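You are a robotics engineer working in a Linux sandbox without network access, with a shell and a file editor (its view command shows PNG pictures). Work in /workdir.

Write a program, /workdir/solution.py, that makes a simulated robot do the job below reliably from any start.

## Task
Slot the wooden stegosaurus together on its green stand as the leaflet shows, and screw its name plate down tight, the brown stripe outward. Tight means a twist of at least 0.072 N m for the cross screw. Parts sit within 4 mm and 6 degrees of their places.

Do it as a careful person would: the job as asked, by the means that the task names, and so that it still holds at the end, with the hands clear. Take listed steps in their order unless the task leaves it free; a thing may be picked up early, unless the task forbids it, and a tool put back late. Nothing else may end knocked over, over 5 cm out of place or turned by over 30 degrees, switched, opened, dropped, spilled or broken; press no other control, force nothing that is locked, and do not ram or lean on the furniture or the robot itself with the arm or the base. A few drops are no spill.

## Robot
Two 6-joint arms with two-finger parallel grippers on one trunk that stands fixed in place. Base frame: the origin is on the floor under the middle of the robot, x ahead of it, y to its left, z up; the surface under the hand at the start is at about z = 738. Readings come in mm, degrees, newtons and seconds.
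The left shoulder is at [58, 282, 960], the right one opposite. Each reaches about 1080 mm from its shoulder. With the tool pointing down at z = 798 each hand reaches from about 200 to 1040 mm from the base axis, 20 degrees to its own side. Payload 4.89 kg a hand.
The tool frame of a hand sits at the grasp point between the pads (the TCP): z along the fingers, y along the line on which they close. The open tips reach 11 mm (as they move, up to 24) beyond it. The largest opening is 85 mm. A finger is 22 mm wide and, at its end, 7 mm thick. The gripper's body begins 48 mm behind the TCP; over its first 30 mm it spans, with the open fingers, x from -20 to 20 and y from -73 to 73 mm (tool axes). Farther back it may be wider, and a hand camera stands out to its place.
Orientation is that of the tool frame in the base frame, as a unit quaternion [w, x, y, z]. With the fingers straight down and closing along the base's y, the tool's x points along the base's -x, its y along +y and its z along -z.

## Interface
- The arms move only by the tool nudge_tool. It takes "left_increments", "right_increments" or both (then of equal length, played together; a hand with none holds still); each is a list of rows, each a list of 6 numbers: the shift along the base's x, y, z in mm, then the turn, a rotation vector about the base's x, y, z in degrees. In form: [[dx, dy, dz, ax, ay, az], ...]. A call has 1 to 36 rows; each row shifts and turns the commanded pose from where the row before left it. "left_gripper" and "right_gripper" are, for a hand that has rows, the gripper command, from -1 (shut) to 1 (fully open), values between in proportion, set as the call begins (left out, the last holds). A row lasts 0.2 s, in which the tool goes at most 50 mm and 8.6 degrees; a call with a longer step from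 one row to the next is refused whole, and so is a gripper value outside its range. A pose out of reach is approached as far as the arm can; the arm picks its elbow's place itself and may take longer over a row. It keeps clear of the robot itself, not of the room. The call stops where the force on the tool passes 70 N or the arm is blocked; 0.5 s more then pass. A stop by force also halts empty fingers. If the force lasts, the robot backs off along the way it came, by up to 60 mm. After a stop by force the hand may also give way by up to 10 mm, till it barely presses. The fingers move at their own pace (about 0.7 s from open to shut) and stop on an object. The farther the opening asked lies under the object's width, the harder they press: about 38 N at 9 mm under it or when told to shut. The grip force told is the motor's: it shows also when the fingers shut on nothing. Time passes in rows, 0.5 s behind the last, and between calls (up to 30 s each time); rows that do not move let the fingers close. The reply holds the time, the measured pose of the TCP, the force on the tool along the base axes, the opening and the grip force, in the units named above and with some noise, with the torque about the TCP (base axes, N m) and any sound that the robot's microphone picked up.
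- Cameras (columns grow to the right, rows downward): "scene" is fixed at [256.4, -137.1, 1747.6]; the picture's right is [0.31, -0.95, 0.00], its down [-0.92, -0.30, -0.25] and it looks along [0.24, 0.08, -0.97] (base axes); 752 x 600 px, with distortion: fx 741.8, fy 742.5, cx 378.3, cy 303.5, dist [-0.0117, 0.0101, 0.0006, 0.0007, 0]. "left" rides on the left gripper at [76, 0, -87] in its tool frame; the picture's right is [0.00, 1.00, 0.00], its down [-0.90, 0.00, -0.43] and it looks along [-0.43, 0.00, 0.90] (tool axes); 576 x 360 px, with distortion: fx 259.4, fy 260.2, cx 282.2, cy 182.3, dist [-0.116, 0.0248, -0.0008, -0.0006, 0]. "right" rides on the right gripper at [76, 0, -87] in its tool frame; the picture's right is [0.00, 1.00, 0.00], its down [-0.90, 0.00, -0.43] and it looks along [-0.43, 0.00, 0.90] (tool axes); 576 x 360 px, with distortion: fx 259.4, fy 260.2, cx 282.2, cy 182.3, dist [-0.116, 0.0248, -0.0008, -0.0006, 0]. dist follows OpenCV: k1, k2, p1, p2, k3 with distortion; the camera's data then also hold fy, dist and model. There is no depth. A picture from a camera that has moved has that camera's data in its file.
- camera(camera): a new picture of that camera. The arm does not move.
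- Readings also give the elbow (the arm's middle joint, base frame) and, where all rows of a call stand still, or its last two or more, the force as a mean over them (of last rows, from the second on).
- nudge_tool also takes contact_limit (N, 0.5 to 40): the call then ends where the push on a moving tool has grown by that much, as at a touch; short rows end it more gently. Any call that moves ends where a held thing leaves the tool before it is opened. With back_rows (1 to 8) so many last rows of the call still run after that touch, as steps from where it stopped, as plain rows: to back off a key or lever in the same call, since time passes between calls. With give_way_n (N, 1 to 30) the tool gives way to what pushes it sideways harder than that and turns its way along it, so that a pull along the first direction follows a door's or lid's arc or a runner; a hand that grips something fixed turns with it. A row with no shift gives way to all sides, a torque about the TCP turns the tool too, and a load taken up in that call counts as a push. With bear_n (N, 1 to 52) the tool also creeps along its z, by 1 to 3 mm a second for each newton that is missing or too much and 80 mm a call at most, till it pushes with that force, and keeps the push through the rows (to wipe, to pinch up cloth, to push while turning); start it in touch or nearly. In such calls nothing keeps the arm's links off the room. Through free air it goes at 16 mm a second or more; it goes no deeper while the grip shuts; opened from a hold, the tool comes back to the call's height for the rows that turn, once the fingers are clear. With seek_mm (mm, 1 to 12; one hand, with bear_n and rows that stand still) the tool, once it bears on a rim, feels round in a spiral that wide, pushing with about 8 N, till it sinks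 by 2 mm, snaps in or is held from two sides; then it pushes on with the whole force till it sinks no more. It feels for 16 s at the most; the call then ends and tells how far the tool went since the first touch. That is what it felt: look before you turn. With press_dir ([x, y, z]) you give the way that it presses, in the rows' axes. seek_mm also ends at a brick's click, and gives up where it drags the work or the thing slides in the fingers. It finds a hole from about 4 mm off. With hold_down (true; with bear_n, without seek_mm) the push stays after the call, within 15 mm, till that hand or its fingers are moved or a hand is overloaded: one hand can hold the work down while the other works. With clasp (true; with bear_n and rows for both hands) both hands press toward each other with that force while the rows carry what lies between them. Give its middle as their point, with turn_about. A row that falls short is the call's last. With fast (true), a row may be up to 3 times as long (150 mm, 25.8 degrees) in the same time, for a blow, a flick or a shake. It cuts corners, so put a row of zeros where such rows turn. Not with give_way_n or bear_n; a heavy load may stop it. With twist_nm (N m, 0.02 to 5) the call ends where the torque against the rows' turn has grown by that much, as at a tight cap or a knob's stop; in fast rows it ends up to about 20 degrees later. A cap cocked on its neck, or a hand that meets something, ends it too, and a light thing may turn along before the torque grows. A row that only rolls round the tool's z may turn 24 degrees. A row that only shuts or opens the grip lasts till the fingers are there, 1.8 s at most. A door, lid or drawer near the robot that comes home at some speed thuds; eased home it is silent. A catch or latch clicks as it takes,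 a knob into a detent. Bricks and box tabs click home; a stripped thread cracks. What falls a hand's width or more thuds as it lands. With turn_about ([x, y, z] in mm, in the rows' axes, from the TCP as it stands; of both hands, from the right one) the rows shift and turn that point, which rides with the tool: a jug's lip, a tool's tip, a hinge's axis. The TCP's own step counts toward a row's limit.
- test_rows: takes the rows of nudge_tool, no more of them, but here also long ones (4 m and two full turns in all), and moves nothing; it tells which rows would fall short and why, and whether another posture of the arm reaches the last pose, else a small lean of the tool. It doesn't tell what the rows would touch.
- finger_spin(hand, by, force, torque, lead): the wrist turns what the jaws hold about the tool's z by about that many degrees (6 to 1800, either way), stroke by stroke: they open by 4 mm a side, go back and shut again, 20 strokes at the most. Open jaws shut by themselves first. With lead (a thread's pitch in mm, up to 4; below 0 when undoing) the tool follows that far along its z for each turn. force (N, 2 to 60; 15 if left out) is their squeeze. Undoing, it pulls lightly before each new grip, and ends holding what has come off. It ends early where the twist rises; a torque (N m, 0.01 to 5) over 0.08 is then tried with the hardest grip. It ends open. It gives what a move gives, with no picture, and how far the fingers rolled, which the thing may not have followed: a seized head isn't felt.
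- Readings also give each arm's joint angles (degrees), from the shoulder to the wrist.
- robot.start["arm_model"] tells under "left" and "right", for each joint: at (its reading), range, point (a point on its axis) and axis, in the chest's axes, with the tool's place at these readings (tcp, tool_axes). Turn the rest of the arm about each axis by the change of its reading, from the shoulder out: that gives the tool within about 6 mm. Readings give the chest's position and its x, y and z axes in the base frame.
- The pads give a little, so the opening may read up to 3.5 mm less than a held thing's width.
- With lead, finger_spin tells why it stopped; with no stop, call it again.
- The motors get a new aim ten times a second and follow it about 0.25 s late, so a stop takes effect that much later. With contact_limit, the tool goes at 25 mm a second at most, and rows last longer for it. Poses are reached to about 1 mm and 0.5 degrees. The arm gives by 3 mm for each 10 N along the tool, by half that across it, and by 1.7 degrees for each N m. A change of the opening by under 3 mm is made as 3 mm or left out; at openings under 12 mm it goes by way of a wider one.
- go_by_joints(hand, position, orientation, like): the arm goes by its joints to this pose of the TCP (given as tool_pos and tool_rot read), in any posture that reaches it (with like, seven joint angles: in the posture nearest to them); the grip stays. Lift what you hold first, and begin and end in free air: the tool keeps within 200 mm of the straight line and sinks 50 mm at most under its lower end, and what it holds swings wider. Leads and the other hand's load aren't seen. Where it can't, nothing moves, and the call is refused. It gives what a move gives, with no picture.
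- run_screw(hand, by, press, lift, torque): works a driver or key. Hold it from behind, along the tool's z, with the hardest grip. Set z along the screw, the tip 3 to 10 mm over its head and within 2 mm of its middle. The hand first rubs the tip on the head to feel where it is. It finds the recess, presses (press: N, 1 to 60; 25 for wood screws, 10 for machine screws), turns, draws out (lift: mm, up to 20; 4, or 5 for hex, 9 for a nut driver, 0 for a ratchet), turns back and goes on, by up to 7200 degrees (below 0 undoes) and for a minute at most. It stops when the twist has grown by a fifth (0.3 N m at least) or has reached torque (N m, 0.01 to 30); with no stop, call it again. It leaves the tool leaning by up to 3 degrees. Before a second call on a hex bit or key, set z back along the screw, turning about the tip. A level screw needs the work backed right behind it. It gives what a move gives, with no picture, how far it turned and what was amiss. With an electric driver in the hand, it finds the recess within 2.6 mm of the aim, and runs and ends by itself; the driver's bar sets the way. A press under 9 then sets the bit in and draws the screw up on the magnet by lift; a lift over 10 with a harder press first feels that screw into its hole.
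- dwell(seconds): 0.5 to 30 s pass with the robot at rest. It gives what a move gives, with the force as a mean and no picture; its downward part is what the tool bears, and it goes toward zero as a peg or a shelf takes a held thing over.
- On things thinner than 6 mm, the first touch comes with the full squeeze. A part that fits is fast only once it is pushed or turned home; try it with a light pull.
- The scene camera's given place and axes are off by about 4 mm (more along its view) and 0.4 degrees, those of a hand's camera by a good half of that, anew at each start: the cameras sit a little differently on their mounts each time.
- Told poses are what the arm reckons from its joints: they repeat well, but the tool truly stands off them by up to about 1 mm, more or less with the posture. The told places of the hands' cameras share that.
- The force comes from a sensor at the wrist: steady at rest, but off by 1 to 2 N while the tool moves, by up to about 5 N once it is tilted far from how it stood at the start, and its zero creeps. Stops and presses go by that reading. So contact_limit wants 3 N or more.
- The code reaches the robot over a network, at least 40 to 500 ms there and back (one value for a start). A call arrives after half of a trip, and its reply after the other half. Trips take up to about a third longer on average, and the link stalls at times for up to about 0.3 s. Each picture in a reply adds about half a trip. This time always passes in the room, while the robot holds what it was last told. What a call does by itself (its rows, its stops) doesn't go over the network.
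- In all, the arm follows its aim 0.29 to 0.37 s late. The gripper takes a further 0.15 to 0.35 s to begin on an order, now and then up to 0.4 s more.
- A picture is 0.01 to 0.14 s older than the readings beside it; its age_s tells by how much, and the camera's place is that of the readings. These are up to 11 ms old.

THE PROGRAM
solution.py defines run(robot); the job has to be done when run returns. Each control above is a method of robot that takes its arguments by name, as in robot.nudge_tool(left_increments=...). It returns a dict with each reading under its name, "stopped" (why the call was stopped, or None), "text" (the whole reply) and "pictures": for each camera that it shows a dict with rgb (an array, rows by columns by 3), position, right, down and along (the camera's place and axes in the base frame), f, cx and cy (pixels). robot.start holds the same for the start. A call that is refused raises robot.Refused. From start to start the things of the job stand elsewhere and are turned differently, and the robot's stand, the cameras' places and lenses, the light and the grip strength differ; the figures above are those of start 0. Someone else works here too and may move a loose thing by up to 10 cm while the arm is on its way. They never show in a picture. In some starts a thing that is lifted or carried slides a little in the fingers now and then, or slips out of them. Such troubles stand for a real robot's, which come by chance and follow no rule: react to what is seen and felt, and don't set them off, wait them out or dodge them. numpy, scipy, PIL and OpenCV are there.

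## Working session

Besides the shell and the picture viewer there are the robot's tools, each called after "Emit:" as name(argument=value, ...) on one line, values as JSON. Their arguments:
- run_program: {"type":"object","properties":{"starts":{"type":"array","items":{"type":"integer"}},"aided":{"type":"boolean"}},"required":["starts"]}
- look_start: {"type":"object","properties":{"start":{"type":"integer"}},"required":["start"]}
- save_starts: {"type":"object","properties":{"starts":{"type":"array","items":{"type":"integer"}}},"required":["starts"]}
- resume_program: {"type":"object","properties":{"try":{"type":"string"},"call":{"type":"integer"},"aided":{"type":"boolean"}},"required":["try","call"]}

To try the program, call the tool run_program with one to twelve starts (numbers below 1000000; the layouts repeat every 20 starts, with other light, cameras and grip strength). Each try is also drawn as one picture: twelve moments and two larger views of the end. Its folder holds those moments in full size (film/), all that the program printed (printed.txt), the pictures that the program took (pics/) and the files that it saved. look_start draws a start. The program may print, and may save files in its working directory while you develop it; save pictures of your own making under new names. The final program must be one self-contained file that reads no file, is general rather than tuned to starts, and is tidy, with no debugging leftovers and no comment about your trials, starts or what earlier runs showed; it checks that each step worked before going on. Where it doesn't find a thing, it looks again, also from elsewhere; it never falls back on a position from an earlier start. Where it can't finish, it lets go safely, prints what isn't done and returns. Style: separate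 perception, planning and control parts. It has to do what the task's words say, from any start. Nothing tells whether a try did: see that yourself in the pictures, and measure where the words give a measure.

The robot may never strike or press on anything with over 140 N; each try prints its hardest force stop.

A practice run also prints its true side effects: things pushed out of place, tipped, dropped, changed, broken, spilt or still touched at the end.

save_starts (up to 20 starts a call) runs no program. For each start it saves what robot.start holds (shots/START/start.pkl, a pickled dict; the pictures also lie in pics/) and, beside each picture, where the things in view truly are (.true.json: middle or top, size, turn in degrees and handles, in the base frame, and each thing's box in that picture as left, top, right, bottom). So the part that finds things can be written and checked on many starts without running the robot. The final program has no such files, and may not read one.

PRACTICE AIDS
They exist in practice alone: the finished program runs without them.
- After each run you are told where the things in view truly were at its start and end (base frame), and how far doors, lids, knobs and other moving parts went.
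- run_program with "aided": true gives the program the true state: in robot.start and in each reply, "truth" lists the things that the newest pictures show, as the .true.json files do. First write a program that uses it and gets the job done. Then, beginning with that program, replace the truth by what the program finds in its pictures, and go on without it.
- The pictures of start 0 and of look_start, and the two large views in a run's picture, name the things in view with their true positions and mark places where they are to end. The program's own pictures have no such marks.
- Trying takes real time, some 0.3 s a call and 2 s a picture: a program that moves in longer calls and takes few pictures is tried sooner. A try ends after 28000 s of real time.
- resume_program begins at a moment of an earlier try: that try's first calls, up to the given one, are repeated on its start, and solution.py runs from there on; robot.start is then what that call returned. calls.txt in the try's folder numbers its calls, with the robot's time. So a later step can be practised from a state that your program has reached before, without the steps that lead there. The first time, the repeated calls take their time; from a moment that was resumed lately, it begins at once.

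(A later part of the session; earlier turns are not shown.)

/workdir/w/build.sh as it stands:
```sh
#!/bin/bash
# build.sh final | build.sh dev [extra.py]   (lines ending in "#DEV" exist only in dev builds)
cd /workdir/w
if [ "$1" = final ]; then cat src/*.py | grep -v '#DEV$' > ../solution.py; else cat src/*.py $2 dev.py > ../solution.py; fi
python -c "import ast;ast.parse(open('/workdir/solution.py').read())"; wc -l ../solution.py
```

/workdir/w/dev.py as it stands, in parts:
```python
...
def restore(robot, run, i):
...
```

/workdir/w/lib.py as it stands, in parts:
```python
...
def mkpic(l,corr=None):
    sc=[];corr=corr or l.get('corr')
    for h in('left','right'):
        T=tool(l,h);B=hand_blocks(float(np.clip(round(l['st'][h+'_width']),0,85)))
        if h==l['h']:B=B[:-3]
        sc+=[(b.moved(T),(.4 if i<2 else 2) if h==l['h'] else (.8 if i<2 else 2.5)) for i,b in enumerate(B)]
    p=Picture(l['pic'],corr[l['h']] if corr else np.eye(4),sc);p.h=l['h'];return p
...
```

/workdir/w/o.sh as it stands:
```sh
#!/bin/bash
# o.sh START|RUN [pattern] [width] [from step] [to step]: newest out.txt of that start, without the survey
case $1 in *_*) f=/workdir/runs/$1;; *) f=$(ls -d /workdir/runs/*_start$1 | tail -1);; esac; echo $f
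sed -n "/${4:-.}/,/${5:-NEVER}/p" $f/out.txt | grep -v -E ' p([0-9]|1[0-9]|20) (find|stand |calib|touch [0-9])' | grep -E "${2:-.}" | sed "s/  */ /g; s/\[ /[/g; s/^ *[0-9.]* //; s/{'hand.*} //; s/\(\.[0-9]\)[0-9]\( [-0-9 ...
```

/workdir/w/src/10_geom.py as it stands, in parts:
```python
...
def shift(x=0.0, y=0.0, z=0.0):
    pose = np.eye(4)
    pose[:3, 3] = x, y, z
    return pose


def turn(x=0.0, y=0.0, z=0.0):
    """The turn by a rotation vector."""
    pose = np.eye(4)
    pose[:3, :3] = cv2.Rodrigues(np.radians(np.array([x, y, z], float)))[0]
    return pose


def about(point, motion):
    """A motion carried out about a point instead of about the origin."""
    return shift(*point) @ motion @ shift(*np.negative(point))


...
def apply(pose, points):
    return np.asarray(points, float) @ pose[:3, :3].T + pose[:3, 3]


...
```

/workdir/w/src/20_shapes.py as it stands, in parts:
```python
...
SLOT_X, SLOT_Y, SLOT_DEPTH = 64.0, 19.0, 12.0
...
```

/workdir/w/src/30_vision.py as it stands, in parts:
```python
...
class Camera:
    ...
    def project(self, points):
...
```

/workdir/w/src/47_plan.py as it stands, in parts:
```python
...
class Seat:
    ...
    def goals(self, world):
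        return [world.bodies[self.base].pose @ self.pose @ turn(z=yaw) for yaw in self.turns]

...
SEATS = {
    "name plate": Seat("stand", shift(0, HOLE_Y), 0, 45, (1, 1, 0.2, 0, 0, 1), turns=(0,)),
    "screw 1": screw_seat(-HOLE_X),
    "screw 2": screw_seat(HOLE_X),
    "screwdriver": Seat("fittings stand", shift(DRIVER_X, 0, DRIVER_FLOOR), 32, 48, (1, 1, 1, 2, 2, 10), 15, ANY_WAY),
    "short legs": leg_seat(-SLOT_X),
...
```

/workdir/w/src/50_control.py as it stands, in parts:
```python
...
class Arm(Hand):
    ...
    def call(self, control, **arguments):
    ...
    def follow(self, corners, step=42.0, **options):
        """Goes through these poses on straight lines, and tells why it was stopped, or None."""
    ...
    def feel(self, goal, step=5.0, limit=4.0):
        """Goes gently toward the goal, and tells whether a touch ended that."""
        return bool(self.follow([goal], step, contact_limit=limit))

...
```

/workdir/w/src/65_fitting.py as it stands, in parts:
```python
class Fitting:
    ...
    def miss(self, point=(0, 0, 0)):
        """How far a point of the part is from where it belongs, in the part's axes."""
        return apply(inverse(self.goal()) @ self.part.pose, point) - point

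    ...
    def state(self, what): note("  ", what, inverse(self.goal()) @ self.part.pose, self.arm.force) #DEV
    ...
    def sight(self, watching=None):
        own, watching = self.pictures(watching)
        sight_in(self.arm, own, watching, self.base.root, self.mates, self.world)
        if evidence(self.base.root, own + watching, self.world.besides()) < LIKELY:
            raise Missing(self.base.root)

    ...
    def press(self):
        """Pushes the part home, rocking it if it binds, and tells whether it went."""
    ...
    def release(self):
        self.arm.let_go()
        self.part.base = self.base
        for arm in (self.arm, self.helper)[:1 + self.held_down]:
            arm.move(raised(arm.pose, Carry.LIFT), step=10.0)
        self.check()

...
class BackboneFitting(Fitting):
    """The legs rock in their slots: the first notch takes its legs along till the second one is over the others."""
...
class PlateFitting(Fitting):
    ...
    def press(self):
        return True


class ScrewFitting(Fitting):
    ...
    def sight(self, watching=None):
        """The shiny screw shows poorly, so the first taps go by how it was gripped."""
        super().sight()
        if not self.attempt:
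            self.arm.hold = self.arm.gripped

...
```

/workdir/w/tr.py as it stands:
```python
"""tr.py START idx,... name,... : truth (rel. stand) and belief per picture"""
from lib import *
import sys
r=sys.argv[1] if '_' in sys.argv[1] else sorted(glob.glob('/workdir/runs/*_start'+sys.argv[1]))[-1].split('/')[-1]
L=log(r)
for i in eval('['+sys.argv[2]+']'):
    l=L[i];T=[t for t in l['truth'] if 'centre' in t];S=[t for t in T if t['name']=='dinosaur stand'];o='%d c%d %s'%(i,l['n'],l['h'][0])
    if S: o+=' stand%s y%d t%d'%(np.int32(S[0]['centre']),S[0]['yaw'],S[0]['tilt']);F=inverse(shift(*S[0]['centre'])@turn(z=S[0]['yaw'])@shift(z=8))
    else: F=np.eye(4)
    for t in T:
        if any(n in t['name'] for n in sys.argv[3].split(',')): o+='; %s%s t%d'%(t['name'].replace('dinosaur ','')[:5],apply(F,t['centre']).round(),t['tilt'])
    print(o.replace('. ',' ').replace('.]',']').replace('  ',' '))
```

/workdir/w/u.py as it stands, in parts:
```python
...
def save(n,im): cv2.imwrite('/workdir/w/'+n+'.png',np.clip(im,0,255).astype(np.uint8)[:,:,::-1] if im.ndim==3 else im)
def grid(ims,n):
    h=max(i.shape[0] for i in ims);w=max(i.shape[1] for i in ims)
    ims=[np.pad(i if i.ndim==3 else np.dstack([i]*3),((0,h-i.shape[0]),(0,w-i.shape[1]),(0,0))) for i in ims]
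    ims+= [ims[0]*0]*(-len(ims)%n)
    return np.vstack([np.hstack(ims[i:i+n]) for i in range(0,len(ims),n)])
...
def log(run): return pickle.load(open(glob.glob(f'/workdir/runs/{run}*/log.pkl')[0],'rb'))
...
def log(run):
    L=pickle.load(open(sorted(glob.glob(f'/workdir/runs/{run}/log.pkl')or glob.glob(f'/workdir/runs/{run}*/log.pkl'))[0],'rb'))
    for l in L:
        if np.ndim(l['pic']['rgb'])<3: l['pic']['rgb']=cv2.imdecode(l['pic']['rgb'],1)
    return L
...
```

```bash
cd /workdir/w; cat lib.py; python tr.py 033_start44 "1,3,5,7,9,11,13,15,17,19,21,23,25" leg,backbone; cat > t30.py <<'E'
from lib import *
L=log('033_start44');ims=[]
for i in (1,3,5,7,9,11,13,15):
    l=L[i];p=mkpic(l);S=l['bodies']['stand'];row=[]
    for x,z in((-64,68),(64,85)):
        c=np.round(p.project(apply(S,(x,19,z)))).astype(int);h=26
        row.append(cv2.resize(np.clip(p.rgb,0,255).astype(np.uint8)[c[1]-h:c[1]+h,c[0]-h:c[0]+h],(300,300),interpolation=cv2.INTER_CUBIC))
    ims.append(np.vstack(row))
save('a',grid(ims,4))
E
python t30.py; grep -n "" ../runs/033_start44/calls.log | sed -n 2,22p | cut -c1-220
```

```text
import glob as _g
from u import *
for _f in sorted(_g.glob('/workdir/w/src/*.py')): exec(compile(open(_f).read(),_f,'exec'))
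np.set_printoptions(precision=2,suppress=True,linewidth=170)
def mkpic(l,corr=None):
    sc=[];corr=corr or l.get('corr')
    for h in('left','right'):
        T=tool(l,h);B=hand_blocks(float(np.clip(round(l['st'][h+'_width']),0,85)))
        if h==l['h']:B=B[:-3]
        sc+=[(b.moved(T),(.4 if i<2 else 2) if h==l['h'] else (.8 if i<2 else 2.5)) for i,b in enumerate(B)]
    p=Picture(l['pic'],corr[l['h']] if corr else np.eye(4),sc);p.h=l['h'];return p
NAMES={'dinosaur stand':'stand','short leg frame':'short legs','tall leg frame':'tall legs','tail spike piece':'tail spikes','dinosaur backbone':'backbone','dinosaur head':'head','stubby screwdriver':'screwdriver','stegosaurus leaflet':'leaflet','cross screw':'screw'}
def true_bodies(L):
    B={}
    for l in L:
        for t in l['truth'] or []:
            n=NAMES.get(t['name'],t['name']);y=t['yaw']
            if n=='slotted stand': n='long rack' if t['size'][1]>150 else 'short rack';y+=90
            if n not in SHAPES: continue
            s=SHAPES[n];T=shift(*t['centre'])@turn(z=y)@shift(*-s.middle)
            if n=='screwdriver': T=shift(*-4*heading(y)-UP)@T@turn(z=15)
            if n=='screw':
                T=shift(*t['centre'])@turn(z=y);n='screw 1' if 'screw 1' not in B or gap(B['screw 1'].pose,T)[0]<5 else 'screw 2'
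            B[n]=Body(n,s,T)
    return B
def note(*a): pass
S14=['014_start%d'%s for s in(21,23,24,28,29,31,33,35,37,38)]
def overlay(p,bodies,others=(),k=3,pad=12,maxw=760):
    tr=traces_of(bodies,[p],{*bodies,*others},3)
    if not tr: return np.zeros((10,10,3),np.uint8)
    px=np.vstack([t.pixels for t in tr]);lo=np.maximum(px.min(0)-pad,0).astype(int);hi=np.minimum(px.max(0)+pad,p.size).astype(int)
    k=min(k,maxw/max(hi-lo))
    im=cv2.resize(np.clip(p.rgb,0,255).astype(np.uint8)[lo[1]:hi[1],lo[0]:hi[0]],None,fx=k,fy=k,interpolation=cv2.INTER_CUBIC)
    for t in tr:
        o,m=t.nearest(1.)
        for q,oo,mm in zip(t.pixels,o,m):
            c=(0,255,0) if abs(oo)<.5 and mm>.25 else (255,255,0) if abs(oo)<1 and mm>.25 else (255,0,255)
            x,y=np.round((q-lo+.5)*k-.5).astype(int); im[max(y,0):y+2,max(x,0):x+2]=c
    return im
def pp(T): return '[%.2f %.2f %.2f | %.2f %.2f %.2f]'%(*T[:3,3],*Rotation.from_matrix(T[:3,:3]).as_euler('xyz',degrees=True))
def face(l,name,ur,vr,res=.15,gain=1.,axis=0,T=None):
    """rectified view of a flat part's near face; axis = its thin axis"""
    p=mkpic(l);T=l['bodies'][name] if T is None else T
    A,B=np.meshgrid(np.arange(*ur,res),np.arange(vr[1],vr[0],-res));s=2.5*np.sign(apply(inverse(T),p.eye)[axis])
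    P=np.dstack([A*0+s,A,B] if axis==0 else [A,A*0+s,B])
    im=np.clip(cv2.remap(p.rgb,np.float32(p.project(apply(T,P))),None,cv2.INTER_CUBIC)*gain,0,255).astype(np.uint8)
    S=shape_of(name).points
    for q in S[np.abs(S[:,axis]-s)<.01]: cv2.circle(im,(int((q[1-axis]-ur[0])/res),int((vr[1]-q[2])/res)),1,(255,0,255),-1)
    return im
1 c3 l stand[604 -11 740] y-105 t0; short[-64 18 30] t0; tall [64 19 38] t0; backb[ 14 18 111] t0; backb[ -5 139 14] t0
3 c12 l stand[604 -11 740] y-105 t0; short[-64 18 30] t0; tall [64 19 38] t0; backb[14 19 94] t1; backb[ -5 139 14] t0
5 c18 l stand[604 -13 740] y-105 t0; short[-64 19 30] t0; tall [62 19 38] t2; backb[12 19 91] t0; backb[ -7 139 14] t0
7 c26 l stand[604 -13 740] y-105 t0; short[-63 18 30] t1; tall [63 19 38] t2; backb[14 19 86] t1; backb[ -7 139 14] t0
9 c29 l stand[605 -11 740] y-105 t0; short[-64 19 30] t1; tall [65 19 38] t2; backb[16 19 97] t0; backb[ -5 138 14] t0
11 c38 l stand[605 -11 740] y-105 t0; short[-64 19 30] t1; tall [65 20 38] t2; backb[14 19 93] t0; backb[ -5 138 14] t0
13 c44 l stand[605 -11 740] y-105 t0; short[-64 19 30] t0; tall [65 20 38] t1; backb[14 19 91] t0; backb[ -5 138 14] t0
15 c52 l stand[605 -12 740] y-105 t0; short[-64 20 30] t1; tall [64 19 38] t0; backb[12 20 87] t1; backb[ -6 138 14] t0
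17 c55 l stand[611 -16 746] y-105 t5; short[-64 15 33] t5; tall [65 15 39] t5; backb[13 12 91] t0; backb[ -8 131  8] t0
19 c64 l stand[614 -16 740] y-104 t0; short[-65 19 30] t1; tall [65 18 39] t1; backb[16 17 97] t0; backb[ -5 129 14] t0
21 c70 l stand[614 -15 740] y-104 t0; short[-64 19 30] t0; tall [65 18 39] t1; backb[16 20 89] t0; backb[ -4 129 14] t0
23 c78 l stand[614 -15 740] y-104 t0; short[-64 19 30] t1; tall [64 19 38] t1; backb[15 20 86] t0; backb[ -4 129 14] t0
25 c81 l stand[615 -15 742] y-104 t1; short[-65 20 31] t1; tall [65 18 37] t2; backb[15 19 97] t0; backb[ -4 128 12] t0
2:c4 nudge_tool right {'right_increments': [0.7, -0.1, -11.8, 0.6, 0.3, -0.2, 7]} [619.2, -29.7, 887.8] [-0.3, -1.2, -0.6] [0.15, 0.0, -0.01] 4.8 None None
3:c5 nudge_tool right {'right_increments': [0.1, 0.0, -3.0, -0.0, -0.0, 0.1, 8]} [619.3, -29.4, 885.8] [0.3, -1.0, -0.7] [0.14, 0.08, 0.0] 4.8 None None
4:c6 dwell right {'seconds': 0.5} [619.3, -29.4, 885.8] [0.3, -0.8, -0.8] [0.12, 0.09, 0.0] 4.8 None None
5:c7 nudge_tool right {'right_increments': [0.1, -0.3, -2.6, -0.1, -0.1, 0.4, 7]} [619.4, -29.4, 883.2] [0.4, -0.2, 1.1] [0.02, 0.07, -0.01] 4.8 None None
6:c8 dwell right {'seconds': 0.5} [619.4, -29.4, 883.2] [0.2, -0.3, 1.5] [0.05, 0.03, 0.0] 4.8 None None
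7:c9 nudge_tool right {'right_increments': [0.0, -0.2, -1.5, -0.0, -0.0, -0.0, 4]} [619.0, -29.7, 882.6] [1.0, 0.9, 2.4] [0.2, 0.08, -0.01] 4.8 None None
8:c10 dwell right {'seconds': 0.5} [619.1, -29.5, 882.2] [0.6, 0.5, 2.2] [0.17, 0.05, -0.03] 4.8 None None
9:c13 nudge_tool right {'right_increments': [-0.0, 0.0, -1.7, -0.5, -0.3, -0.3, 5]} [619.2, -29.5, 880.7] [0.6, 1.3, 1.8] [0.25, 0.08, -0.06] 4.8 None None
10:c14 dwell right {'seconds': 0.5} [619.2, -29.5, 880.7] [0.5, 1.3, 1.8] [0.26, 0.06, -0.07] 4.8 None None
11:c15 nudge_tool right {'right_increments': [-0.1, 0.0, -1.7, -0.1, 0.4, -0.2, 5]} [619.6, -29.3, 879.4] [1.0, 1.0, 1.8] [0.08, 0.05, -0.09] 4.8 None None
12:c16 dwell right {'seconds': 0.5} [619.5, -29.3, 879.4] [0.7, 0.7, 2.0] [0.09, -0.02, -0.08] 4.8 None None
13:c19 nudge_tool right {'right_increments': [-0.1, -1.5, -2.0, 0.2, 0.1, -0.1, 6]} [619.2, -30.8, 877.6] [1.5, 0.5, 2.9] [0.14, -0.05, -0.05] 4.8 None None
14:c20 dwell right {'seconds': 0.5} [619.2, -30.8, 877.6] [1.6, 0.4, 2.8] [0.15, -0.02, -0.05] 4.8 None None
15:c21 nudge_tool right {'right_increments': [0.2, 0.0, -1.7, -0.4, -0.0, -0.1, 5]} [619.4, -30.4, 875.8] [0.6, 0.4, 3.4] [0.24, 0.01, -0.03] 4.8 None None
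16:c22 dwell right {'seconds': 0.5} [619.2, -30.6, 875.7] [1.4, 1.2, 2.9] [0.39, -0.02, -0.02] 4.8 None None
17:c23 nudge_tool right {'right_increments': [0.2, -0.2, -1.3, -0.1, -0.1, -0.1, 4]} [619.7, -31.9, 875.1] [-1.6, -0.1, 4.0] [0.15, 0.06, -0.02] 4.8 None None
18:c24 dwell right {'seconds': 0.5} [619.7, -31.9, 875.1] [-1.1, -0.4, 4.0] [0.2, 0.1, -0.02] 4.8 None None
19:c27 nudge_tool right {'right_increments': [-0.4, 0.7, 12.9, 0.3, -0.3, -0.1, 8]} [618.7, -31.1, 885.8] [0.2, -1.0, -1.1] [0.14, 0.07, -0.03] 4.8 None None
20:c30 nudge_tool right {'right_increments': [1.8, 1.3, 2.3, 0.1, 0.3, -0.2, 3]} [621.3, -30.2, 888.4] [-0.2, -1.0, -1.0] [0.15, 0.0, -0.01] 4.8 None None
21:c31 nudge_tool right {'right_increments': [-0.2, 0.1, -3.1, 0.0, -0.0, -0.0, 8]} [621.0, -30.0, 885.6] [0.6, -0.6, 1.0] [-0.01, 0.08, 0.0] 4.8 None None
22:c32 dwell right {'seconds': 0.5} [620.9, -30.0, 885.6] [0.7, -0.5, 1.2] [-0.01, 0.09, 0.0] 4.8 None None
```

View /workdir/w/a.png

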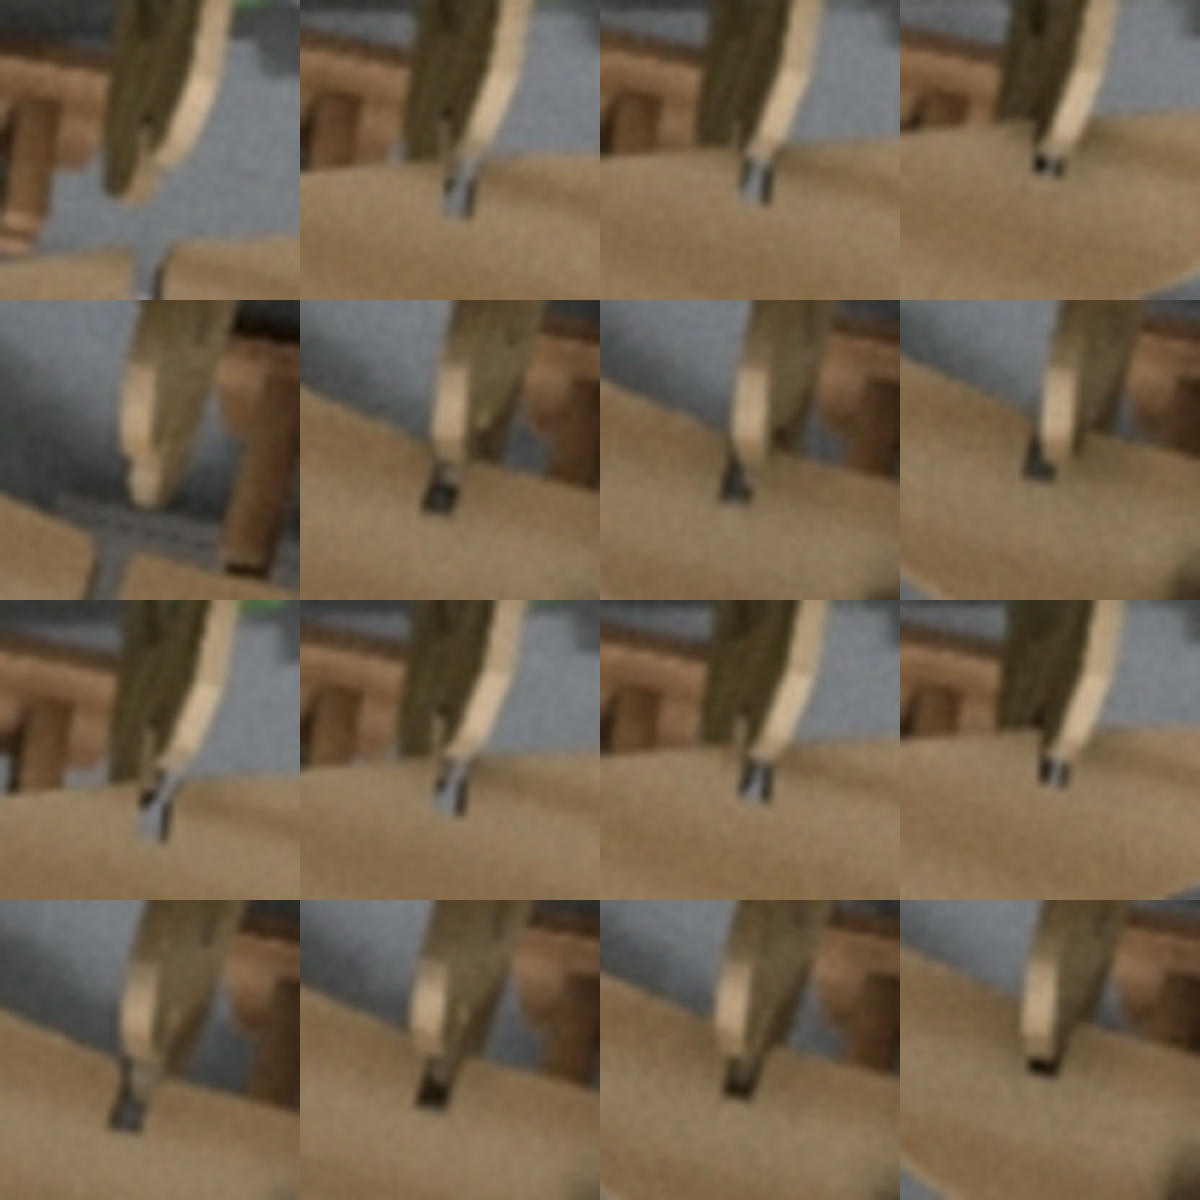

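```bash
cd /workdir/w; for s in 6 44 45 50; do ./o.sh 032_start$s . 150 'STEP fit backbone' 'STEP fit red' | grep -v TRUTH | head -9; done; cat > x1.py <<'E'
def run(robot):
    rig = restore(robot, '032_start44', 114); w = rig.world; arm = rig.arms[1]
    f = BackboneFitting(rig, arm, SEATS['backbone'], SEATS['backbone'].goals(w)[0]); f.watched = True
    f.sight()
    def tool(height, along, across, drop):
        pitch = about((0, 0, f.seat.joint), turn(y=-np.degrees(drop / SLOT_X)))
        return f.tool(height, shift(along, across) @ pitch)
    arm.feel(tool(30, -5.5, 3, 0.9), 2.0); arm.call('dwell', seconds=0.5); f.state('over')
    arm.feel(tool(20, -5.5, 3, 0.9), 0.6, 3.0); f.state('touch')
    touch = f.miss()[2]
    for a in ((touch - 1, -5.5, 3, .9), (23.3, -1, 3, .9), (23, 3, 3, .9), (22, 6, 3, .9), (19, 6, 3, 0), (12.5, 0, 0.3, 0), (7, 0, 0, 0)):
        arm.follow([tool(*a)], 0.7); arm.call('dwell', seconds=0.5); f.state('way'); f.sight()
    f.press(); f.release()
E
./build.sh dev x1.py
```

```text
/workdir/runs/032_start6
c276 p77 STEP fit backbone
c276 p77 plan backbone left [14.0 0.0 80.6 | 180.0 0.0 180.0] 0.00
c280 p78 hover backbone 0.63 [560.2 -25.7 752.3 | -0.0 0.0 -90.2] [-0.2 -0.4 0.0 | -0.0 0.0 -0.0]
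c283 p78 grasp backbone 4.9 5.00 [0.4 0.1 -0.4]
c290 p80 sighted [0.1 -0.0 0.7 | -0.0 -0.1 0.1] [0.7 0.6 0.6 0.6 0.6 0.5 0.6 0.5] [0.1 -0.2 -0.0 | 0.0 -0.0 0.2] [-0.1 0.0 0.0 | 0.0 -0.0 -0.1]
c293 p82 sighted [0.0 -0.0 0.3 | 0.1 -0.0 0.0] [0.7 0.6 0.6 0.6 0.5 0.5 0.1 0.5 ] [-0.0 -0.1 0.0 | 0.0 -0.0 0.1] [-0.1 0.0 0.0 | 0.0 0.9 -0.0]
c295 p82 bridge [0.7 0.2 11.6 | 0.3 -0.9 -0.2] [0.6 -1.4 0.8]
c299 p84 sighted [0.0 -0.0 -0.1 | -0.0 0.2 0.0] [0.7 0.5 0.7 0.6 0.6 0.5 0.1 0.4] [-0.1 -0.0 0.1 | 0.0 0.3 0.1] [-0.0 -0.0 0.2 | 0.0 -0.7 -0.0]
/workdir/runs/032_start44
c379 p111 STEP fit backbone
c379 p111 plan backbone right [14.0 0.0 80.6 | 180.0 0.0 0.0] 0.00
c382 p112 hover backbone 0.75 [740.7 -41.9 743.5 | 0.0 -0.0 -101.4] [-0.5 -0.2 0.0 | 0.0 -0.0 -0.2]
c385 p112 grasp backbone 4.8 5.00 [-0.5 -0.8 -0.4]
c391 p114 sighted [0.3 0.0 0.2 | 0.1 -0.0 0.0] [0.8 0.5 0.7 0.6 0. 0.5 0.7 0.4] [0.0 -0.0 -0.3 | 0.0 -0.1 0.2] [-0.0 -0.1 0.3 | 0.0 0.3 0.1]
c394 p116 sighted [0.4 -0.1 0.0 | -0.0 -0.1 -0.1] [0.8 0.5 0.7 0.6 0. 0.4 0.7 0.4] [-0.0 0.0 0.0 | -0.0 0.0 0.1] [0.3 -0.0 0.4 | -0.0 -2.0 0.0]
c396 p116 bridge [-1.6 0.6 10.4 | 0.0 -0.1 -0.1] [-0.9 -2. 1.4]
c400 p118 sighted [-0.1 0.1 -0.5 | -0.0 0.7 -0.0] [0.7 0.5 0.6 0.6 0. 0.5 0.6 0.4] [0.0 -0.1 0.0 | 0.0 -1.6 0.0] [0.2 -0.3 2.9 | 0.1 -1.4 -0.0]
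/workdir/runs/032_start45
c291 p80 STEP fit backbone
c291 p80 plan backbone right [14.0 0.0 80.6 | 180.0 0.0 180.0] 0.00
c295 p81 hover backbone 0.59 [868.0 -96.2 744.8 | 0.0 -0.1 -80.0] [0.3 -0.4 0.0 | 0.0 -0.1 -0.1]
c298 p81 grasp backbone 4.7 5.00 [0.1 -0.4 -0.1]
c305 p83 sighted [-0.7 0.1 0.4 | 0.2 0.2 0.0] [0.5 0.5 0.7 0.6 0.0 0.5 0.4 0.5] [0.0 0.1 -0.0 | -0.0 -0.0 0.1] [0.0 0.1 0.0 | 0.0 -0.2 0.1]
c308 p85 sighted [0.3 0.0 0.0 | -0.0 -0.0 -0.0] [0.5 0.5 0.7 0.6 0.2 0.5 0.2 0.6 ] [0.0 0.1 0.0 | -0.0 0.1 0.2] [-0.1 0.0 0.1 | 0.0 1.4 0.0]
c310 p85 bridge [-2.4 0.9 10.5 | -0.2 0.3 0.1] [0.8 -2.7 2.1]
c314 p87 sighted [-0.2 -0.0 0.2 | 0.0 0.1 0.0] [0.5 0.5 0.8 0.6 0.0 0.5 0.3 0.6 ] [-0.0 0.0 -0.0 | 0.0 0.7 0.2] [0.2 -0.0 0.1 | 0.0 -1.8 0.0]
/workdir/runs/032_start50
c351 p107 STEP fit backbone
c351 p107 plan backbone right [14.0 0.0 80.6 | 180.0 0.0 180.0] 0.00
c355 p108 hover backbone 0.54 [831.8 -16.9 751.0 | -0.1 -0.0 -83.2] [-0.5 -0.1 -0.0 | -0.1 -0.0 0.4]
c358 p108 grasp backbone 4.8 5.00 [-0.2 -0.5 1. ]
c365 p110 sighted [-0.5 0.1 0.0 | -0.1 -0.0 -0.2] [0.3 0.4 0.6 0.5 0. 0.5 0.4 0.4] [-0.0 0.0 -0.2 | -0.0 0.6 -0.1] [0.0 -0.0 0.3 | 0.0 -0.0 0.0]
c368 p112 sighted [0.6 -0.0 0.1 | 0.1 -0.2 0.0] [0.0 0.4 0.6 0.5 0.0 0.5 0.1 0.4] [0.1 -0.0 -0.1 | 0.0 -0.9 -0.0] [-0.0 -0.0 0.0 | 0.0 0.4 0.0]
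c370 p112 bridge [0.8 0.2 2.8 | 0.1 -0.3 -0.0] [-0.1 -0.5 0.8]
c371 p112 pressed [1.2 -0.2 -0.0 | 0.1 -0.3 -0.0] [-0.2 -0.7 1.1]
2629 ../solution.py
```

Emit:
resume_program(try="032_start44", call=391, aided=true)

```text
start 44: the program ran to its end; ended at 1282 s after 39 calls; force stops 0; side effects: none; picture: runs/034_start44/film.png
truly, at the start (base frame, mm): dinosaur stand middle [611.0, -16.0, 740.0], turned -103.0 degrees; short leg frame middle [506.0, -257.0, 778.0], turned -13.0 degrees; tall leg frame middle [607.0, 153.0, 786.0], turned -25.0 degrees; red rib middle [523.0, 192.0, 775.0], turned -25.0 degrees; orange rib middle [462.0, -246.0, 785.0], turned -13.0 degrees; yellow rib middle [565.0, 172.0, 780.0], turned -25.0 degrees; blue rib middle [482.0, 211.0, 768.0], turned -25.0 degrees; tail spike piece middle [417.0, -236.0, 760.0], turned -13.0 degrees; dinosaur backbone middle [738.0, -56.0, 784.0], turned -101.0 degrees; dinosaur head middle [570.0, 299.0, 743.0], turned 131.0 degrees; name plate middle [492.0, 60.0, 754.0], turned -109.0 degrees; cross screw middle [617.0, 304.0, 735.0], turned -177.0 degrees; cross screw middle [687.0, -309.0, 735.0], turned 76.0 degrees; stubby screwdriver middle [424.0, -132.0, 784.0], turned 67.0 degrees; backbone rest middle [740.0, -42.0, 762.0], turned -101.0 degrees; slotted stand middle [462.0, -246.0, 739.0], turned -103.0 degrees
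truly, at the end (base frame, mm): dinosaur stand middle [601.0, -23.0, 740.0], turned -106.0 degrees; short leg frame middle [638.0, 33.0, 778.0], turned 74.0 degrees; tall leg frame middle [602.0, -89.0, 786.0], turned -106.0 degrees; red rib middle [524.0, 192.0, 775.0], turned -25.0 degrees; orange rib middle [461.0, -246.0, 785.0], turned -13.0 degrees; yellow rib middle [565.0, 172.0, 780.0], turned -25.0 degrees; blue rib middle [482.0, 211.0, 768.0], turned -25.0 degrees; tail spike piece middle [416.0, -236.0, 760.0], turned -13.0 degrees; dinosaur backbone middle [616.0, -41.0, 820.0], turned -106.0 degrees; dinosaur head middle [570.0, 299.0, 743.0], turned 131.0 degrees; name plate middle [560.0, -12.0, 750.0], turned -106.0 degrees; cross screw middle [549.0, -47.0, 748.0], turned -28.0 degrees; cross screw middle [571.0, 26.0, 748.0], turned -58.0 degrees; backbone rest middle [740.0, -42.0, 762.0], turned -101.0 degrees; stubby screwdriver middle [425.0, -132.0, 784.0], turned 42.0 degrees; fittings stand middle [460.0, -31.0, 750.0], turned -110.0 degrees
```

```bash
cd /workdir/w; ./o.sh 44
```

```text
/workdir/runs/034_start44
c3 p2 sighted [0.2 -0.0 0.3 | 0.0 -0.0 -0.1] [0.7 0.5 0.7 0.6 0. 0.4 0.7 0.4] [0.0 -0.0 -0.2 | 0.0 -0.2 0.1] [-0.0 -0.1 0.2 | 0.0 0.3 0.1]
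c5 p2 over [-4.9 3.4 30.8 | 0.1 -0.4 -0.2] [-0.4 -0.9 -0.4]
c6 p2 touch [-4.5 3.7 25.2 | 0.1 -1.0 -0.2] [0.1 -0.4 -0.4]
c8 p2 way [-4.3 3.6 25.0 | 0.1 -1.2 -0.2] [0. -0.2 1.7]
c10 p4 sighted [0.5 -0.1 -0.3 | -0.0 -0.1 0.1] [0.8 0.5 0.7 0.6 0. 0.4 0.6 0.4] [0.0 -0.0 -0.1 | 0.0 -0.1 0.2] [0.0 -0.1 0.1 | 0.0 0.6 0.0]
c12 p4 way [-1.1 2.9 24.4 | -0.0 -1.0 0.2] [0.7 -0.6 3.6]
c14 p6 sighted [0.0 0.0 0.3 | -0.0 -0.4 0.0] [0.8 0.5 0.7 0.6 0. 0.4 0.6 0.4] [-0.0 -0.0 -0.1 | 0.0 -0.0 0.1] [-0.0 -0.0 0.3 | 0.0 2.0 -0.0]
c16 p6 way [3.5 1.8 21.5 | -0.0 -0.1 -0.0] [0. 1.1 1.2]
c18 p8 sighted [0.6 0.0 -0.4 | 0.0 -0.9 -0.1] [0.8 0.5 0.7 0.5 0. 0.4 0.6 0.4 ] [-0.0 0.0 0.0 | -0.0 0.7 0.2] [0.1 -0.0 0.2 | 0.0 0.0 0.0]
c20 p8 way [6.0 3.5 21.8 | 0.1 -0.7 0.2] [0.9 0.6 0.1]
c22 p10 sighted [0.2 -0.0 0.3 | -0.1 -0.0 0.1] [0.8 0.5 0.7 0.6 0. 0.4 0.5 0.4] [-0.0 0.0 0.1 | -0.0 1.2 0.0] [-0.0 -0.1 0.2 | 0.0 0.9 -0.1]
c24 p10 way [5.4 2.7 20.8 | -0.3 0.1 -0.1] [0.9 2.5 3.9]
c26 p12 sighted [-0.1 0.0 -0.1 | 0.2 -0.0 -0.0] [0.8 0.5 0.7 0.6 0. 0.4 0.6 0.4] [-0.0 0.0 0.0 | -0.0 0.7 0.1] [0.1 -0.1 0.0 | 0.0 0.3 -0.1]
c28 p12 way [1.1 1.1 12.9 | 0.2 -0.1 0.0] [1. 2.1 3.2]
c30 p14 sighted [-0.2 -0.1 0.0 | -0.1 0.2 -0.0] [0.8 0.4 0.7 0.6 0. 0.4 0.6 0.5 ] [-0.0 0.0 0.0 | -0.0 0.6 0.1] [0.2 -0.1 0.0 | 0.0 0.1 0.0]
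c32 p14 way [-0.0 -0.3 6.7 | 0.0 0.2 0.0] [1.4 2.5 5.2]
c34 p16 sighted [0.5 0.0 -0.0 | -0.0 -0.0 -0.0] [0.7 0.4 0.7 0.6 0. 0.4 0.6 0.5 ] [-0.0 0.0 0.1 | -0.0 0.1 0.1] [0.2 -0.0 0.4 | 0.0 -0.1 0.1]
c35 p16 pressed [0.7 0.0 0.3 | -0.0 -0.0 0.0] [0.6 0.6 1.1]
c39 p18 seated backbone 0.57 [0.2 0.6 0.3 | 0.6 -0.1 -0.0] short legs 0.50 [-0.0 0.0 0.2 | -0.0 -0.0 0.1] tall legs 0.51 [0.2 -0.1 0.3 | 0.0 -0.5 0.1]
c39 p18 TRUTH leg frame [638 33 778] y74 t0 rel[-64. 20. 30.]; leg frame [602 -89 786] y-106 t0 rel[63. 19. 38.]; backbone [616 -41 820] y-106 t0 rel[13. 19. 72.]
c39 p18 cpu 9.26
```

```bash
cd /workdir/w; for s in 6 45 44 50; do echo $s; grep -A1 "run_screw.*twist has" ../runs/032_start$s/calls.log | sed "s/{'hand.*13}//; s/nudge_tool//; s/_increments//" | cut -c1-170; done; grep -h "run_screw" ../runs/032_start6/out.txt | cut -c90-600 | tail -3; for s in 6 45 50; do ./o.sh 032_start$s 'STEP fit|tap|pressed|seated|TROUBLE|bear' 130 'STEP fit red' ; done
```

```text
6
c188 run_screw left  [386.3, -31.9, 846.0] [1.3, 0.3, -0.1] [-0.02, 0.2, -0.09] 35.3 the twist has grown None
c189  left {'left': [0.0, 0.0, 17.3, 0.0, 0.0, 0.0, 6]} [385.9, -31.6, 863.9] [1.3, 0.4, -1.8] [-0.06, 0.19, -0.02] 35.3 None None
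--
c208 run_screw left  [387.6, -104.2, 845.6] [0.3, 0.0, -0.6] [-0.04, 0.1, -0.16] 35.3 the twist has grown None
c209  left {'left': [0.0, 0.0, 18.0, 0.0, 0.0, 0.0, 6]} [387.7, -103.8, 863.6] [0.5, -0.1, -3.5] [-0.02, 0.06, -0.06] 35.3 None None
45
c198 run_screw right  [676.5, -105.5, 839.3] [-0.4, -0.1, 0.4] [-0.02, 0.09, -0.17] 31.3 the twist has grown None
c199  right {'right': [0.0, 0.0, 15.8, 0.0, 0.0, 0.0, 5]} [676.4, -105.7, 854.2] [0.2, 0.2, -1.3] [-0.04, 0.05, -0.02] 31.3 None None
--
c218 run_screw right  [697.0, -179.7, 838.8] [-0.1, 0.4, 1.3] [0.02, 0.06, -0.19] 31.3 the twist has grown None
c219  right {'right': [0.0, 0.0, 16.4, 0.0, 0.0, 0.0, 6]} [696.6, -180.0, 854.7] [0.5, -0.6, -3.0] [0.02, 0.08, -0.06] 31.3 None None
44
c267 run_screw left  [573.7, 34.0, 836.6] [0.7, 0.2, 0.3] [0.06, 0.04, 0.0] 35.6 the twist has grown None
c268  left {'left': [0.0, 0.0, 18.8, 0.0, 0.0, 0.0, 6]} [574.0, 34.0, 855.2] [0.3, 0.2, -1.2] [-0.02, 0.06, -0.02] 35.6 None None
--
c291 run_screw left  [553.4, -38.5, 836.1] [0.6, -0.4, 0.5] [0.09, 0.11, -0.01] 35.6 the twist has grown None
c292  left {'left': [0.0, 0.0, 18.3, 0.0, 0.0, 0.0, 6]} [553.0, -38.3, 854.8] [0.5, -0.1, -1.3] [0.03, 0.09, -0.01] 35.6 None None
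50
c256 run_screw right  [730.3, -103.5, 843.2] [0.7, 0.1, 0.3] [0.09, -0.06, -0.08] 35.6 the twist has grown None
c257  right {'right': [0.0, 0.0, 16.8, 0.0, 0.0, 0.0, 6]} [730.0, -103.5, 859.6] [-0.3, 0.2, -0.6] [-0.03, -0.03, -0.01] 35.6 None None
--
c272 run_screw right  [726.1, -24.8, 841.6] [-0.1, -0.3, 0.7] [0.07, 0.0, 0.0] 35.2 the twist has grown None
c273  right {'right': [0.0, 0.0, 17.5, 0.0, 0.0, 0.0, 6]} [725.9, -24.7, 859.1] [-0.1, -0.2, -0.9] [0.03, 0.01, -0.01] 35.2 None None
ue': 0.13} ['turned: 592.0']
ue': 0.13} ['turned: 561.0']
ue': 0.13} ['turned: 166.0', 'stopped: the twist has grown']
/workdir/runs/032_start6
c306 p86 STEP fit red rib
c325 p91 tap [-0.1 -0.7 2.5 | -0.1 0.0 -0.0] [-0.3 0. 3.5]
c326 p91 pressed [-0.4 -0.2 0.5 | -0.4 0.0 -0.0] [-0.1 -0.3 1.9]
c330 p93 seated red rib 0.66 [0.5 -0.1 0.1 | -0.4 -0.3 -1.0] backbone 0.64 [-0.3 -0.0 0.3 | -0.0 0.0 0.2]
c330 p93 STEP fit orange rib
c346 p98 tap [-0.3 -0.1 3.6 | 0.1 -0.0 0.1] [-0.4 0.4 3.3]
c347 p98 pressed [-0.1 0.1 1.0 | 0.0 -0.1 0.1] [-0.9 0.1 1.5]
c351 p100 seated orange rib 0.58 [0.0 0.1 1.0 | -0.3 -0.2 -0.3] backbone 0.63 [-0.2 -0.2 0.3 | -0.0 0.0 0.1]
c351 p100 STEP fit yellow rib
c368 p105 tap [0.0 0.3 2.7 | 0.2 -0.0 -0.0] [-0.2 0.1 1.3]
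c369 p105 pressed [0.0 0.2 1.2 | 0.2 -0.0 0.1] [-0.1 0.2 1.2]
c373 p107 seated yellow rib 0.64 [0.0 0.1 0.7 | 0.1 0.1 -0.2] backbone 0.61 [-0.0 0.1 0.5 | -0.2 0.0 0.2]
c373 p107 STEP fit blue rib
c392 p112 bear red rib left [441.0 -27.6 923.9 | -170.2 6.9 150.6] [0.7 0.2 -14.7] [2. 0.8 9.8]
c394 p112 tap [0.0 -0.4 3.8 | -0.1 0.0 -0.0] [0.1 0.1 2.9]
c395 p112 pressed [0.1 -0.5 -0.2 | -0.1 0.0 -0.0] [0.7 0. 2.2]
c399 p113 seated blue rib 0.83 [-0.5 -0.1 -0.0 | 0.0 0.1 0.3] backbone 0.58 [0.4 -0.0 -0.1 | -0.1 -0.0 0.1]
c399 p113 STEP fit tail spikes
c419 p118 bear orange rib left [444.6 -60.8 941.4 | -171.3 8.3 150.6] [0.4 0.4 -15.3] [0.2 1. 9.7]
c421 p118 tap [-0.3 0.1 14.7 | -0.1 0.1 -0.0] [0.1 0.3 1. ]
c423 p118 tap [0.0 1.5 14.8 | 0.2 -0.4 0.0] [0.1 -0.4 1.4]
c425 p118 tap [-0.3 -1.2 14.6 | 0.0 -0.2 0.0] [-0.8 -0.3 0.8]
c427 p118 tap [-0.4 1.4 14.7 | -0.2 0.4 0.2] [1.1 -0.2 1. ]
c429 p118 tap [-0.4 -0.3 14.7 | 0.3 0.5 0.2] [0.1 -0.5 0.6]
c431 p118 tap [0.3 0.3 14.5 | 0.3 0.3 0.3] [0.1 -0.3 0.6]
c433 p118 tap [-0.5 0.1 14.4 | -0.1 -0.1 -0.1] [0. -0.2 0.9]
c435 p118 tap [-2.2 -0.0 1.9 | 0.4 0.3 0.2] [-0.5 -0.7 4.5]
c436 p118 pressed [-2.4 -0.3 -0.3 | 0.3 0.2 0.2] [-0.6 -1.8 13.9]
c440 p119 seated tail spikes 0.72 [-1.2 -0.3 0.1 | 0.5 -0.9 0.2] backbone 0.60 [0.3 -0.1 0.1 | -0.3 -0.0 0.0]
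c440 p119 STEP fit head
c461 p124 bear yellow rib right [448.8 -105.8 939.4 | 180.0 0.0 90.0] [0.5 0.5 -16.1] [-0.8 2. 9.8]
c463 p124 tap [-0.5 -0.5 1.6 | 0.0 0.0 -0.1] [1.5 -0.8 -1.2]
c464 p124 pressed [0.0 -0.6 -5.4 | 0.0 0.1 -0.1] [1.8 1. -1.5]
c468 p125 seated head 0.68 [1.3 -0.0 -0.4 | -0.1 1.1 -0.1] backbone 0.72 [-0.1 -0.2 0.0 | -0.2 0.0 0.0]
/workdir/runs/032_start45
c321 p89 STEP fit red rib
c338 p94 tap [0.4 1.0 8.5 | -0.0 -0.2 0.4] [0.3 -1. -1.8]
c340 p94 tap [-0.5 1.8 5.7 | 0.0 0.0 0.0] [-0.4 0.5 4.6]
c341 p94 pressed [-0.3 1.9 -0.2 | -0.1 -0.0 0.0] [-1.7 0. 10.3]
c345 p96 seated red rib 0.74 [-0.1 0.2 0.3 | 0.1 0.2 0.1] backbone 0.60 [-0.8 -0.0 0.5 | -0.2 -0.0 -0.1]
c345 p96 STEP fit orange rib
c347 p97 TROUBLE the orange rib isn't where it was
c348 p97 STEP fit orange rib
c373 p108 TROUBLE the orange rib isn't where it was
c374 p108 STEP fit orange rib
c399 p119 TROUBLE the orange rib isn't where it was
c400 p119 STEP fit orange rib
c439 p134 tap [-0.3 0.0 3.4 | -0.0 -0.0 0.2] [0. -0.4 2.9]
c440 p134 pressed [-0.3 0.1 0.6 | -0.0 -0.0 0.2] [-1.7 -1.1 13.8]
c444 p136 seated orange rib 0.53 [-0.1 -0.2 0.7 | -0.5 0.1 -0.3] backbone 0.58 [-1.0 -0.1 0.7 | -0.3 -0.0 0.0]
c444 p136 STEP fit yellow rib
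c461 p141 tap [0.4 -0.0 5.9 | -0.2 -0.1 -0.2] [0.8 1. 4.5]
c462 p141 pressed [0.0 -0.6 1.3 | -0.2 -0.1 -0.2] [-1.9 -0.5 11.7]
c466 p143 seated yellow rib 0.63 [-0.5 -0.1 1.0 | 0.2 0.1 -1.4] backbone 0.58 [-0.6 -0.4 -0.3 | -0.3 -0.1 -0.1]
c466 p143 STEP fit blue rib
c485 p148 bear red rib left [714.8 -97.7 916.1 | -172.3 9.2 150.6] [1.3 0.4 -14.9] [-0.6 1.2 8.9]
c487 p148 tap [0.3 0.0 3.9 | -0.0 -0.0 -0.1] [1.2 0. 3.7]
c488 p148 pressed [0.3 0.0 0.0 | -0.0 -0.0 -0.1] [0.9 -0.5 2.5]
c492 p149 seated blue rib 0.72 [1.8 0.0 -0.0 | 0.0 -0.3 1.0] backbone 0.50 [0.1 -0.2 0.2 | -0.3 0.1 -0.1]
c492 p149 STEP fit tail spikes
c511 p154 tap [1.8 0.1 11.2 | -0.0 -0.4 0.1] [0.1 -0.2 1.9]
c513 p154 tap [0.6 2.1 11.5 | 0.0 0.0 -0.3] [-0.3 0.7 0.9]
c515 p154 tap [0.2 -1.2 11.0 | 0.0 0.0 -0.3] [0.2 0.9 1.3]
c517 p154 tap [0.5 3.6 11.2 | 0.0 0.0 0.1] [-0.6 0.2 2.3]
c519 p154 tap [0.7 -2.4 11.1 | 0.0 0.0 0.1] [0.7 0.3 1.9]
c521 p154 tap [1.8 -0.1 10.7 | 0.0 0.0 0.1] [0. 0.6 1.6]
c523 p154 tap [-0.7 0.0 10.6 | 0.0 0.0 0.1] [0.2 0.3 1.2]
c525 p154 tap [-1.1 0.2 10.7 | -0.4 -0.0 -0.2] [-0.2 0.3 1.9]
c531 p156 tap [0.4 0.1 7.2 | 0.1 0.0 0.0] [0.1 -0.1 2.6]
c533 p156 tap [1.2 2.0 7.0 | 0.1 0.0 0.0] [0. 0.6 2.5]
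c535 p156 tap [0.9 -0.6 6.9 | 0.1 0.0 0.0] [0.4 -0.2 5.2]
c536 p156 pressed [2.6 0.0 -0.3 | 0.1 0.0 0.0] [-0.1 -0.7 6.2]
c540 p158 seated tail spikes 0.30 [-2.5 -0.0 11.8 | 1.6 -1.9 -0.2] backbone 0.45 [-0.7 -0.2 5.6 | -0.7 4.8 -0.1]
c540 p158 TROUBLE the left arm has no way out
c542 p158 STEP fit tail spikes
c547 p158 bear backbone right [732.4 -143.5 937.9 | -180.0 0.0 -150.0] [0.1 0.8 -19.6] [-2. 4.9 12.5]
c548 p158 TROUBLE the right arm didn't get there (it fell short)
c548 p158 STEP fit tail spikes
c551 p158 bear backbone right [732.4 -143.5 937.9 | -180.0 0.0 -150.0] [0.8 0.1 -19.9] [-0.7 0.3 15.8]
c565 p164 TROUBLE the tail spikes doesn't sit right
c565 p164 STEP fit tail spikes
c584 p169 tap [0.1 0.2 13.9 | 0.0 0.2 0.0] [0.3 1.2 1.8]
c586 p169 tap [-0.0 1.6 14.1 | 0.0 0.2 0.0] [-0.2 0.7 1. ]
c588 p169 tap [-0.1 -1.1 14.1 | 0.0 0.3 0.0] [0.3 1.2 1.3]
c590 p169 tap [-0.3 2.7 14.1 | -0.0 -0.2 0.0] [-0.3 0.3 0.8]
c592 p169 tap [0.3 -2.6 14.6 | -0.0 -0.2 0.0] [0.7 1.1 0.4]
c594 p169 tap [1.5 -0.3 13.6 | -0.1 -0.1 0.0] [0.5 0.5 0.9]
c596 p169 tap [-1.1 -0.0 14.2 | -0.1 -0.1 0.0] [0.8 -0.2 1. ]
c598 p169 tap [1.9 -0.1 13.6 | -0.0 -0.0 0.0] [0. 1. 1.3]
c604 p171 tap [0.5 -0.1 11.3 | 0.2 0.2 0.1] [0.4 0.9 2.9]
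c606 p171 tap [0.2 1.3 11.2 | 0.0 -0.1 -0.1] [0. 1. 2.3]
c608 p171 tap [0.6 -1.2 11.4 | 0.1 -0.1 -0.2] [0.7 1.2 2.1]
c610 p171 tap [0.7 2.3 11.6 | 0.0 -0.1 -0.1] [-0.5 0.8 2.2]
c612 p171 tap [0.4 -2.6 11.4 | -0.1 0.1 0.2] [0.7 1.4 2. ]
c614 p171 tap [2.1 0.1 10.6 | -0.1 0.1 0.2] [0.1 0.7 2.1]
c616 p171 tap [-0.4 -0.3 11.3 | -0.1 -0.0 0.1] [0.1 0.2 2.4]
c618 p171 tap [1.6 -0.4 10.8 | -0.2 0.0 -0.2] [-0.1 1.4 1.9]
c624 p173 tap [0.7 -0.4 7.9 | -0.1 -0.0 -0.2] [0.3 0.7 2.6]
c626 p173 tap [0.7 0.3 7.7 | -0.0 0.0 0.2] [-0.9 0.6 2.1]
c628 p173 tap [1.0 -1.9 7.7 | -0.0 0.0 0.2] [0.6 1. 2.4]
c630 p173 tap [1.1 2.6 7.9 | -0.1 -0.0 0.2] [-0.5 0.8 2.9]
c632 p173 tap [0.6 -2.5 8.2 | -0.0 -0.0 -0.2] [0.7 1.1 2.1]
c634 p173 tap [1.9 0.1 7.3 | -0.0 -0.0 -0.2] [0.5 1.5 2.4]
c636 p173 tap [-0.9 0.3 8.2 | -0.1 -0.0 -0.1] [0.9 0. 2.8]
c638 p173 tap [2.1 0.1 7.3 | -0.0 0.0 0.2] [0. 1. 5.8]
c639 p173 TROUBLE the tail spikes didn't go in
/workdir/runs/032_start50
c375 p114 STEP fit red rib
c392 p119 tap [-0.4 -0.5 3.0 | -0.2 0.1 -0.1] [-0.3 -1.2 4.2]
c393 p119 pressed [-0.5 -0.1 -0.5 | 0.1 0.2 -0.1] [0. -2. 13.5]
c397 p121 seated red rib 0.64 [0.3 0.4 -0.4 | 0.2 -0.4 0.2] backbone 0.55 [0.8 0.3 0.4 | -0.0 0.0 0.2]
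c397 p121 STEP fit orange rib
c414 p126 tap [1.0 -0.0 12.6 | 0.2 0.0 -0.0] [-0.5 0.1 1.4]
c416 p126 tap [0.0 0.2 12.5 | -0.1 0.0 -0.0] [0. -0.2 0.5]
c418 p126 tap [0.2 -1.2 12.6 | -0.1 0.0 -0.0] [-0.2 0. 0.1]
c420 p126 tap [-0.3 2.1 12.6 | -0.4 0.0 -0.0] [0.1 0.2 0.9]
c422 p126 tap [0.3 -3.0 12.8 | -0.0 0.0 -0.0] [-1. 0.1 1.1]
c424 p126 tap [0.8 -1.0 12.4 | -0.0 0.1 -0.0] [-0.1 -0.6 1.7]
c426 p126 tap [-0.8 -0.5 12.4 | -0.0 0.0 -0.0] [-0.2 -0.4 1.6]
c428 p126 tap [2.1 -1.2 5.6 | -0.1 -0.2 -0.0] [0.1 -1.1 11.4]
c429 p126 pressed [2.3 -1.1 -0.8 | -0.0 -0.2 -0.0] [0. -1.9 11.2]
c433 p128 seated orange rib 0.47 [2.0 -0.0 12.8 | 0.0 0.2 -0.9] backbone 0.54 [2.1 0.8 0.5 | 0.8 0.0 0.3]
c438 p128 bear orange rib right [662.8 -58.2 951.6 | 180.0 0.0 180.0] [0.4 0.0 -15.3] [-1.4 -0.5 16.7]
c445 p131 TROUBLE the orange rib doesn't sit right
c445 p131 STEP fit orange rib
c448 p131 bear orange rib right [664.6 -57.8 950.8 | 180.0 0.0 -30.0] [0.1 0.3 -14.3] [-0.8 -0.7 16.2]
c455 p134 TROUBLE the orange rib doesn't sit right
c455 p134 STEP fit orange rib
c458 p135 TROUBLE the orange rib isn't where it was
c459 p135 STEP fit orange rib
c469 p138 bear orange rib right [664.3 -57.4 948.7 | 180.0 0.0 120.0] [0.5 0.7 -12.3] [-0.8 -1.1 16.3]
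c476 p141 TROUBLE the orange rib doesn't sit right
```

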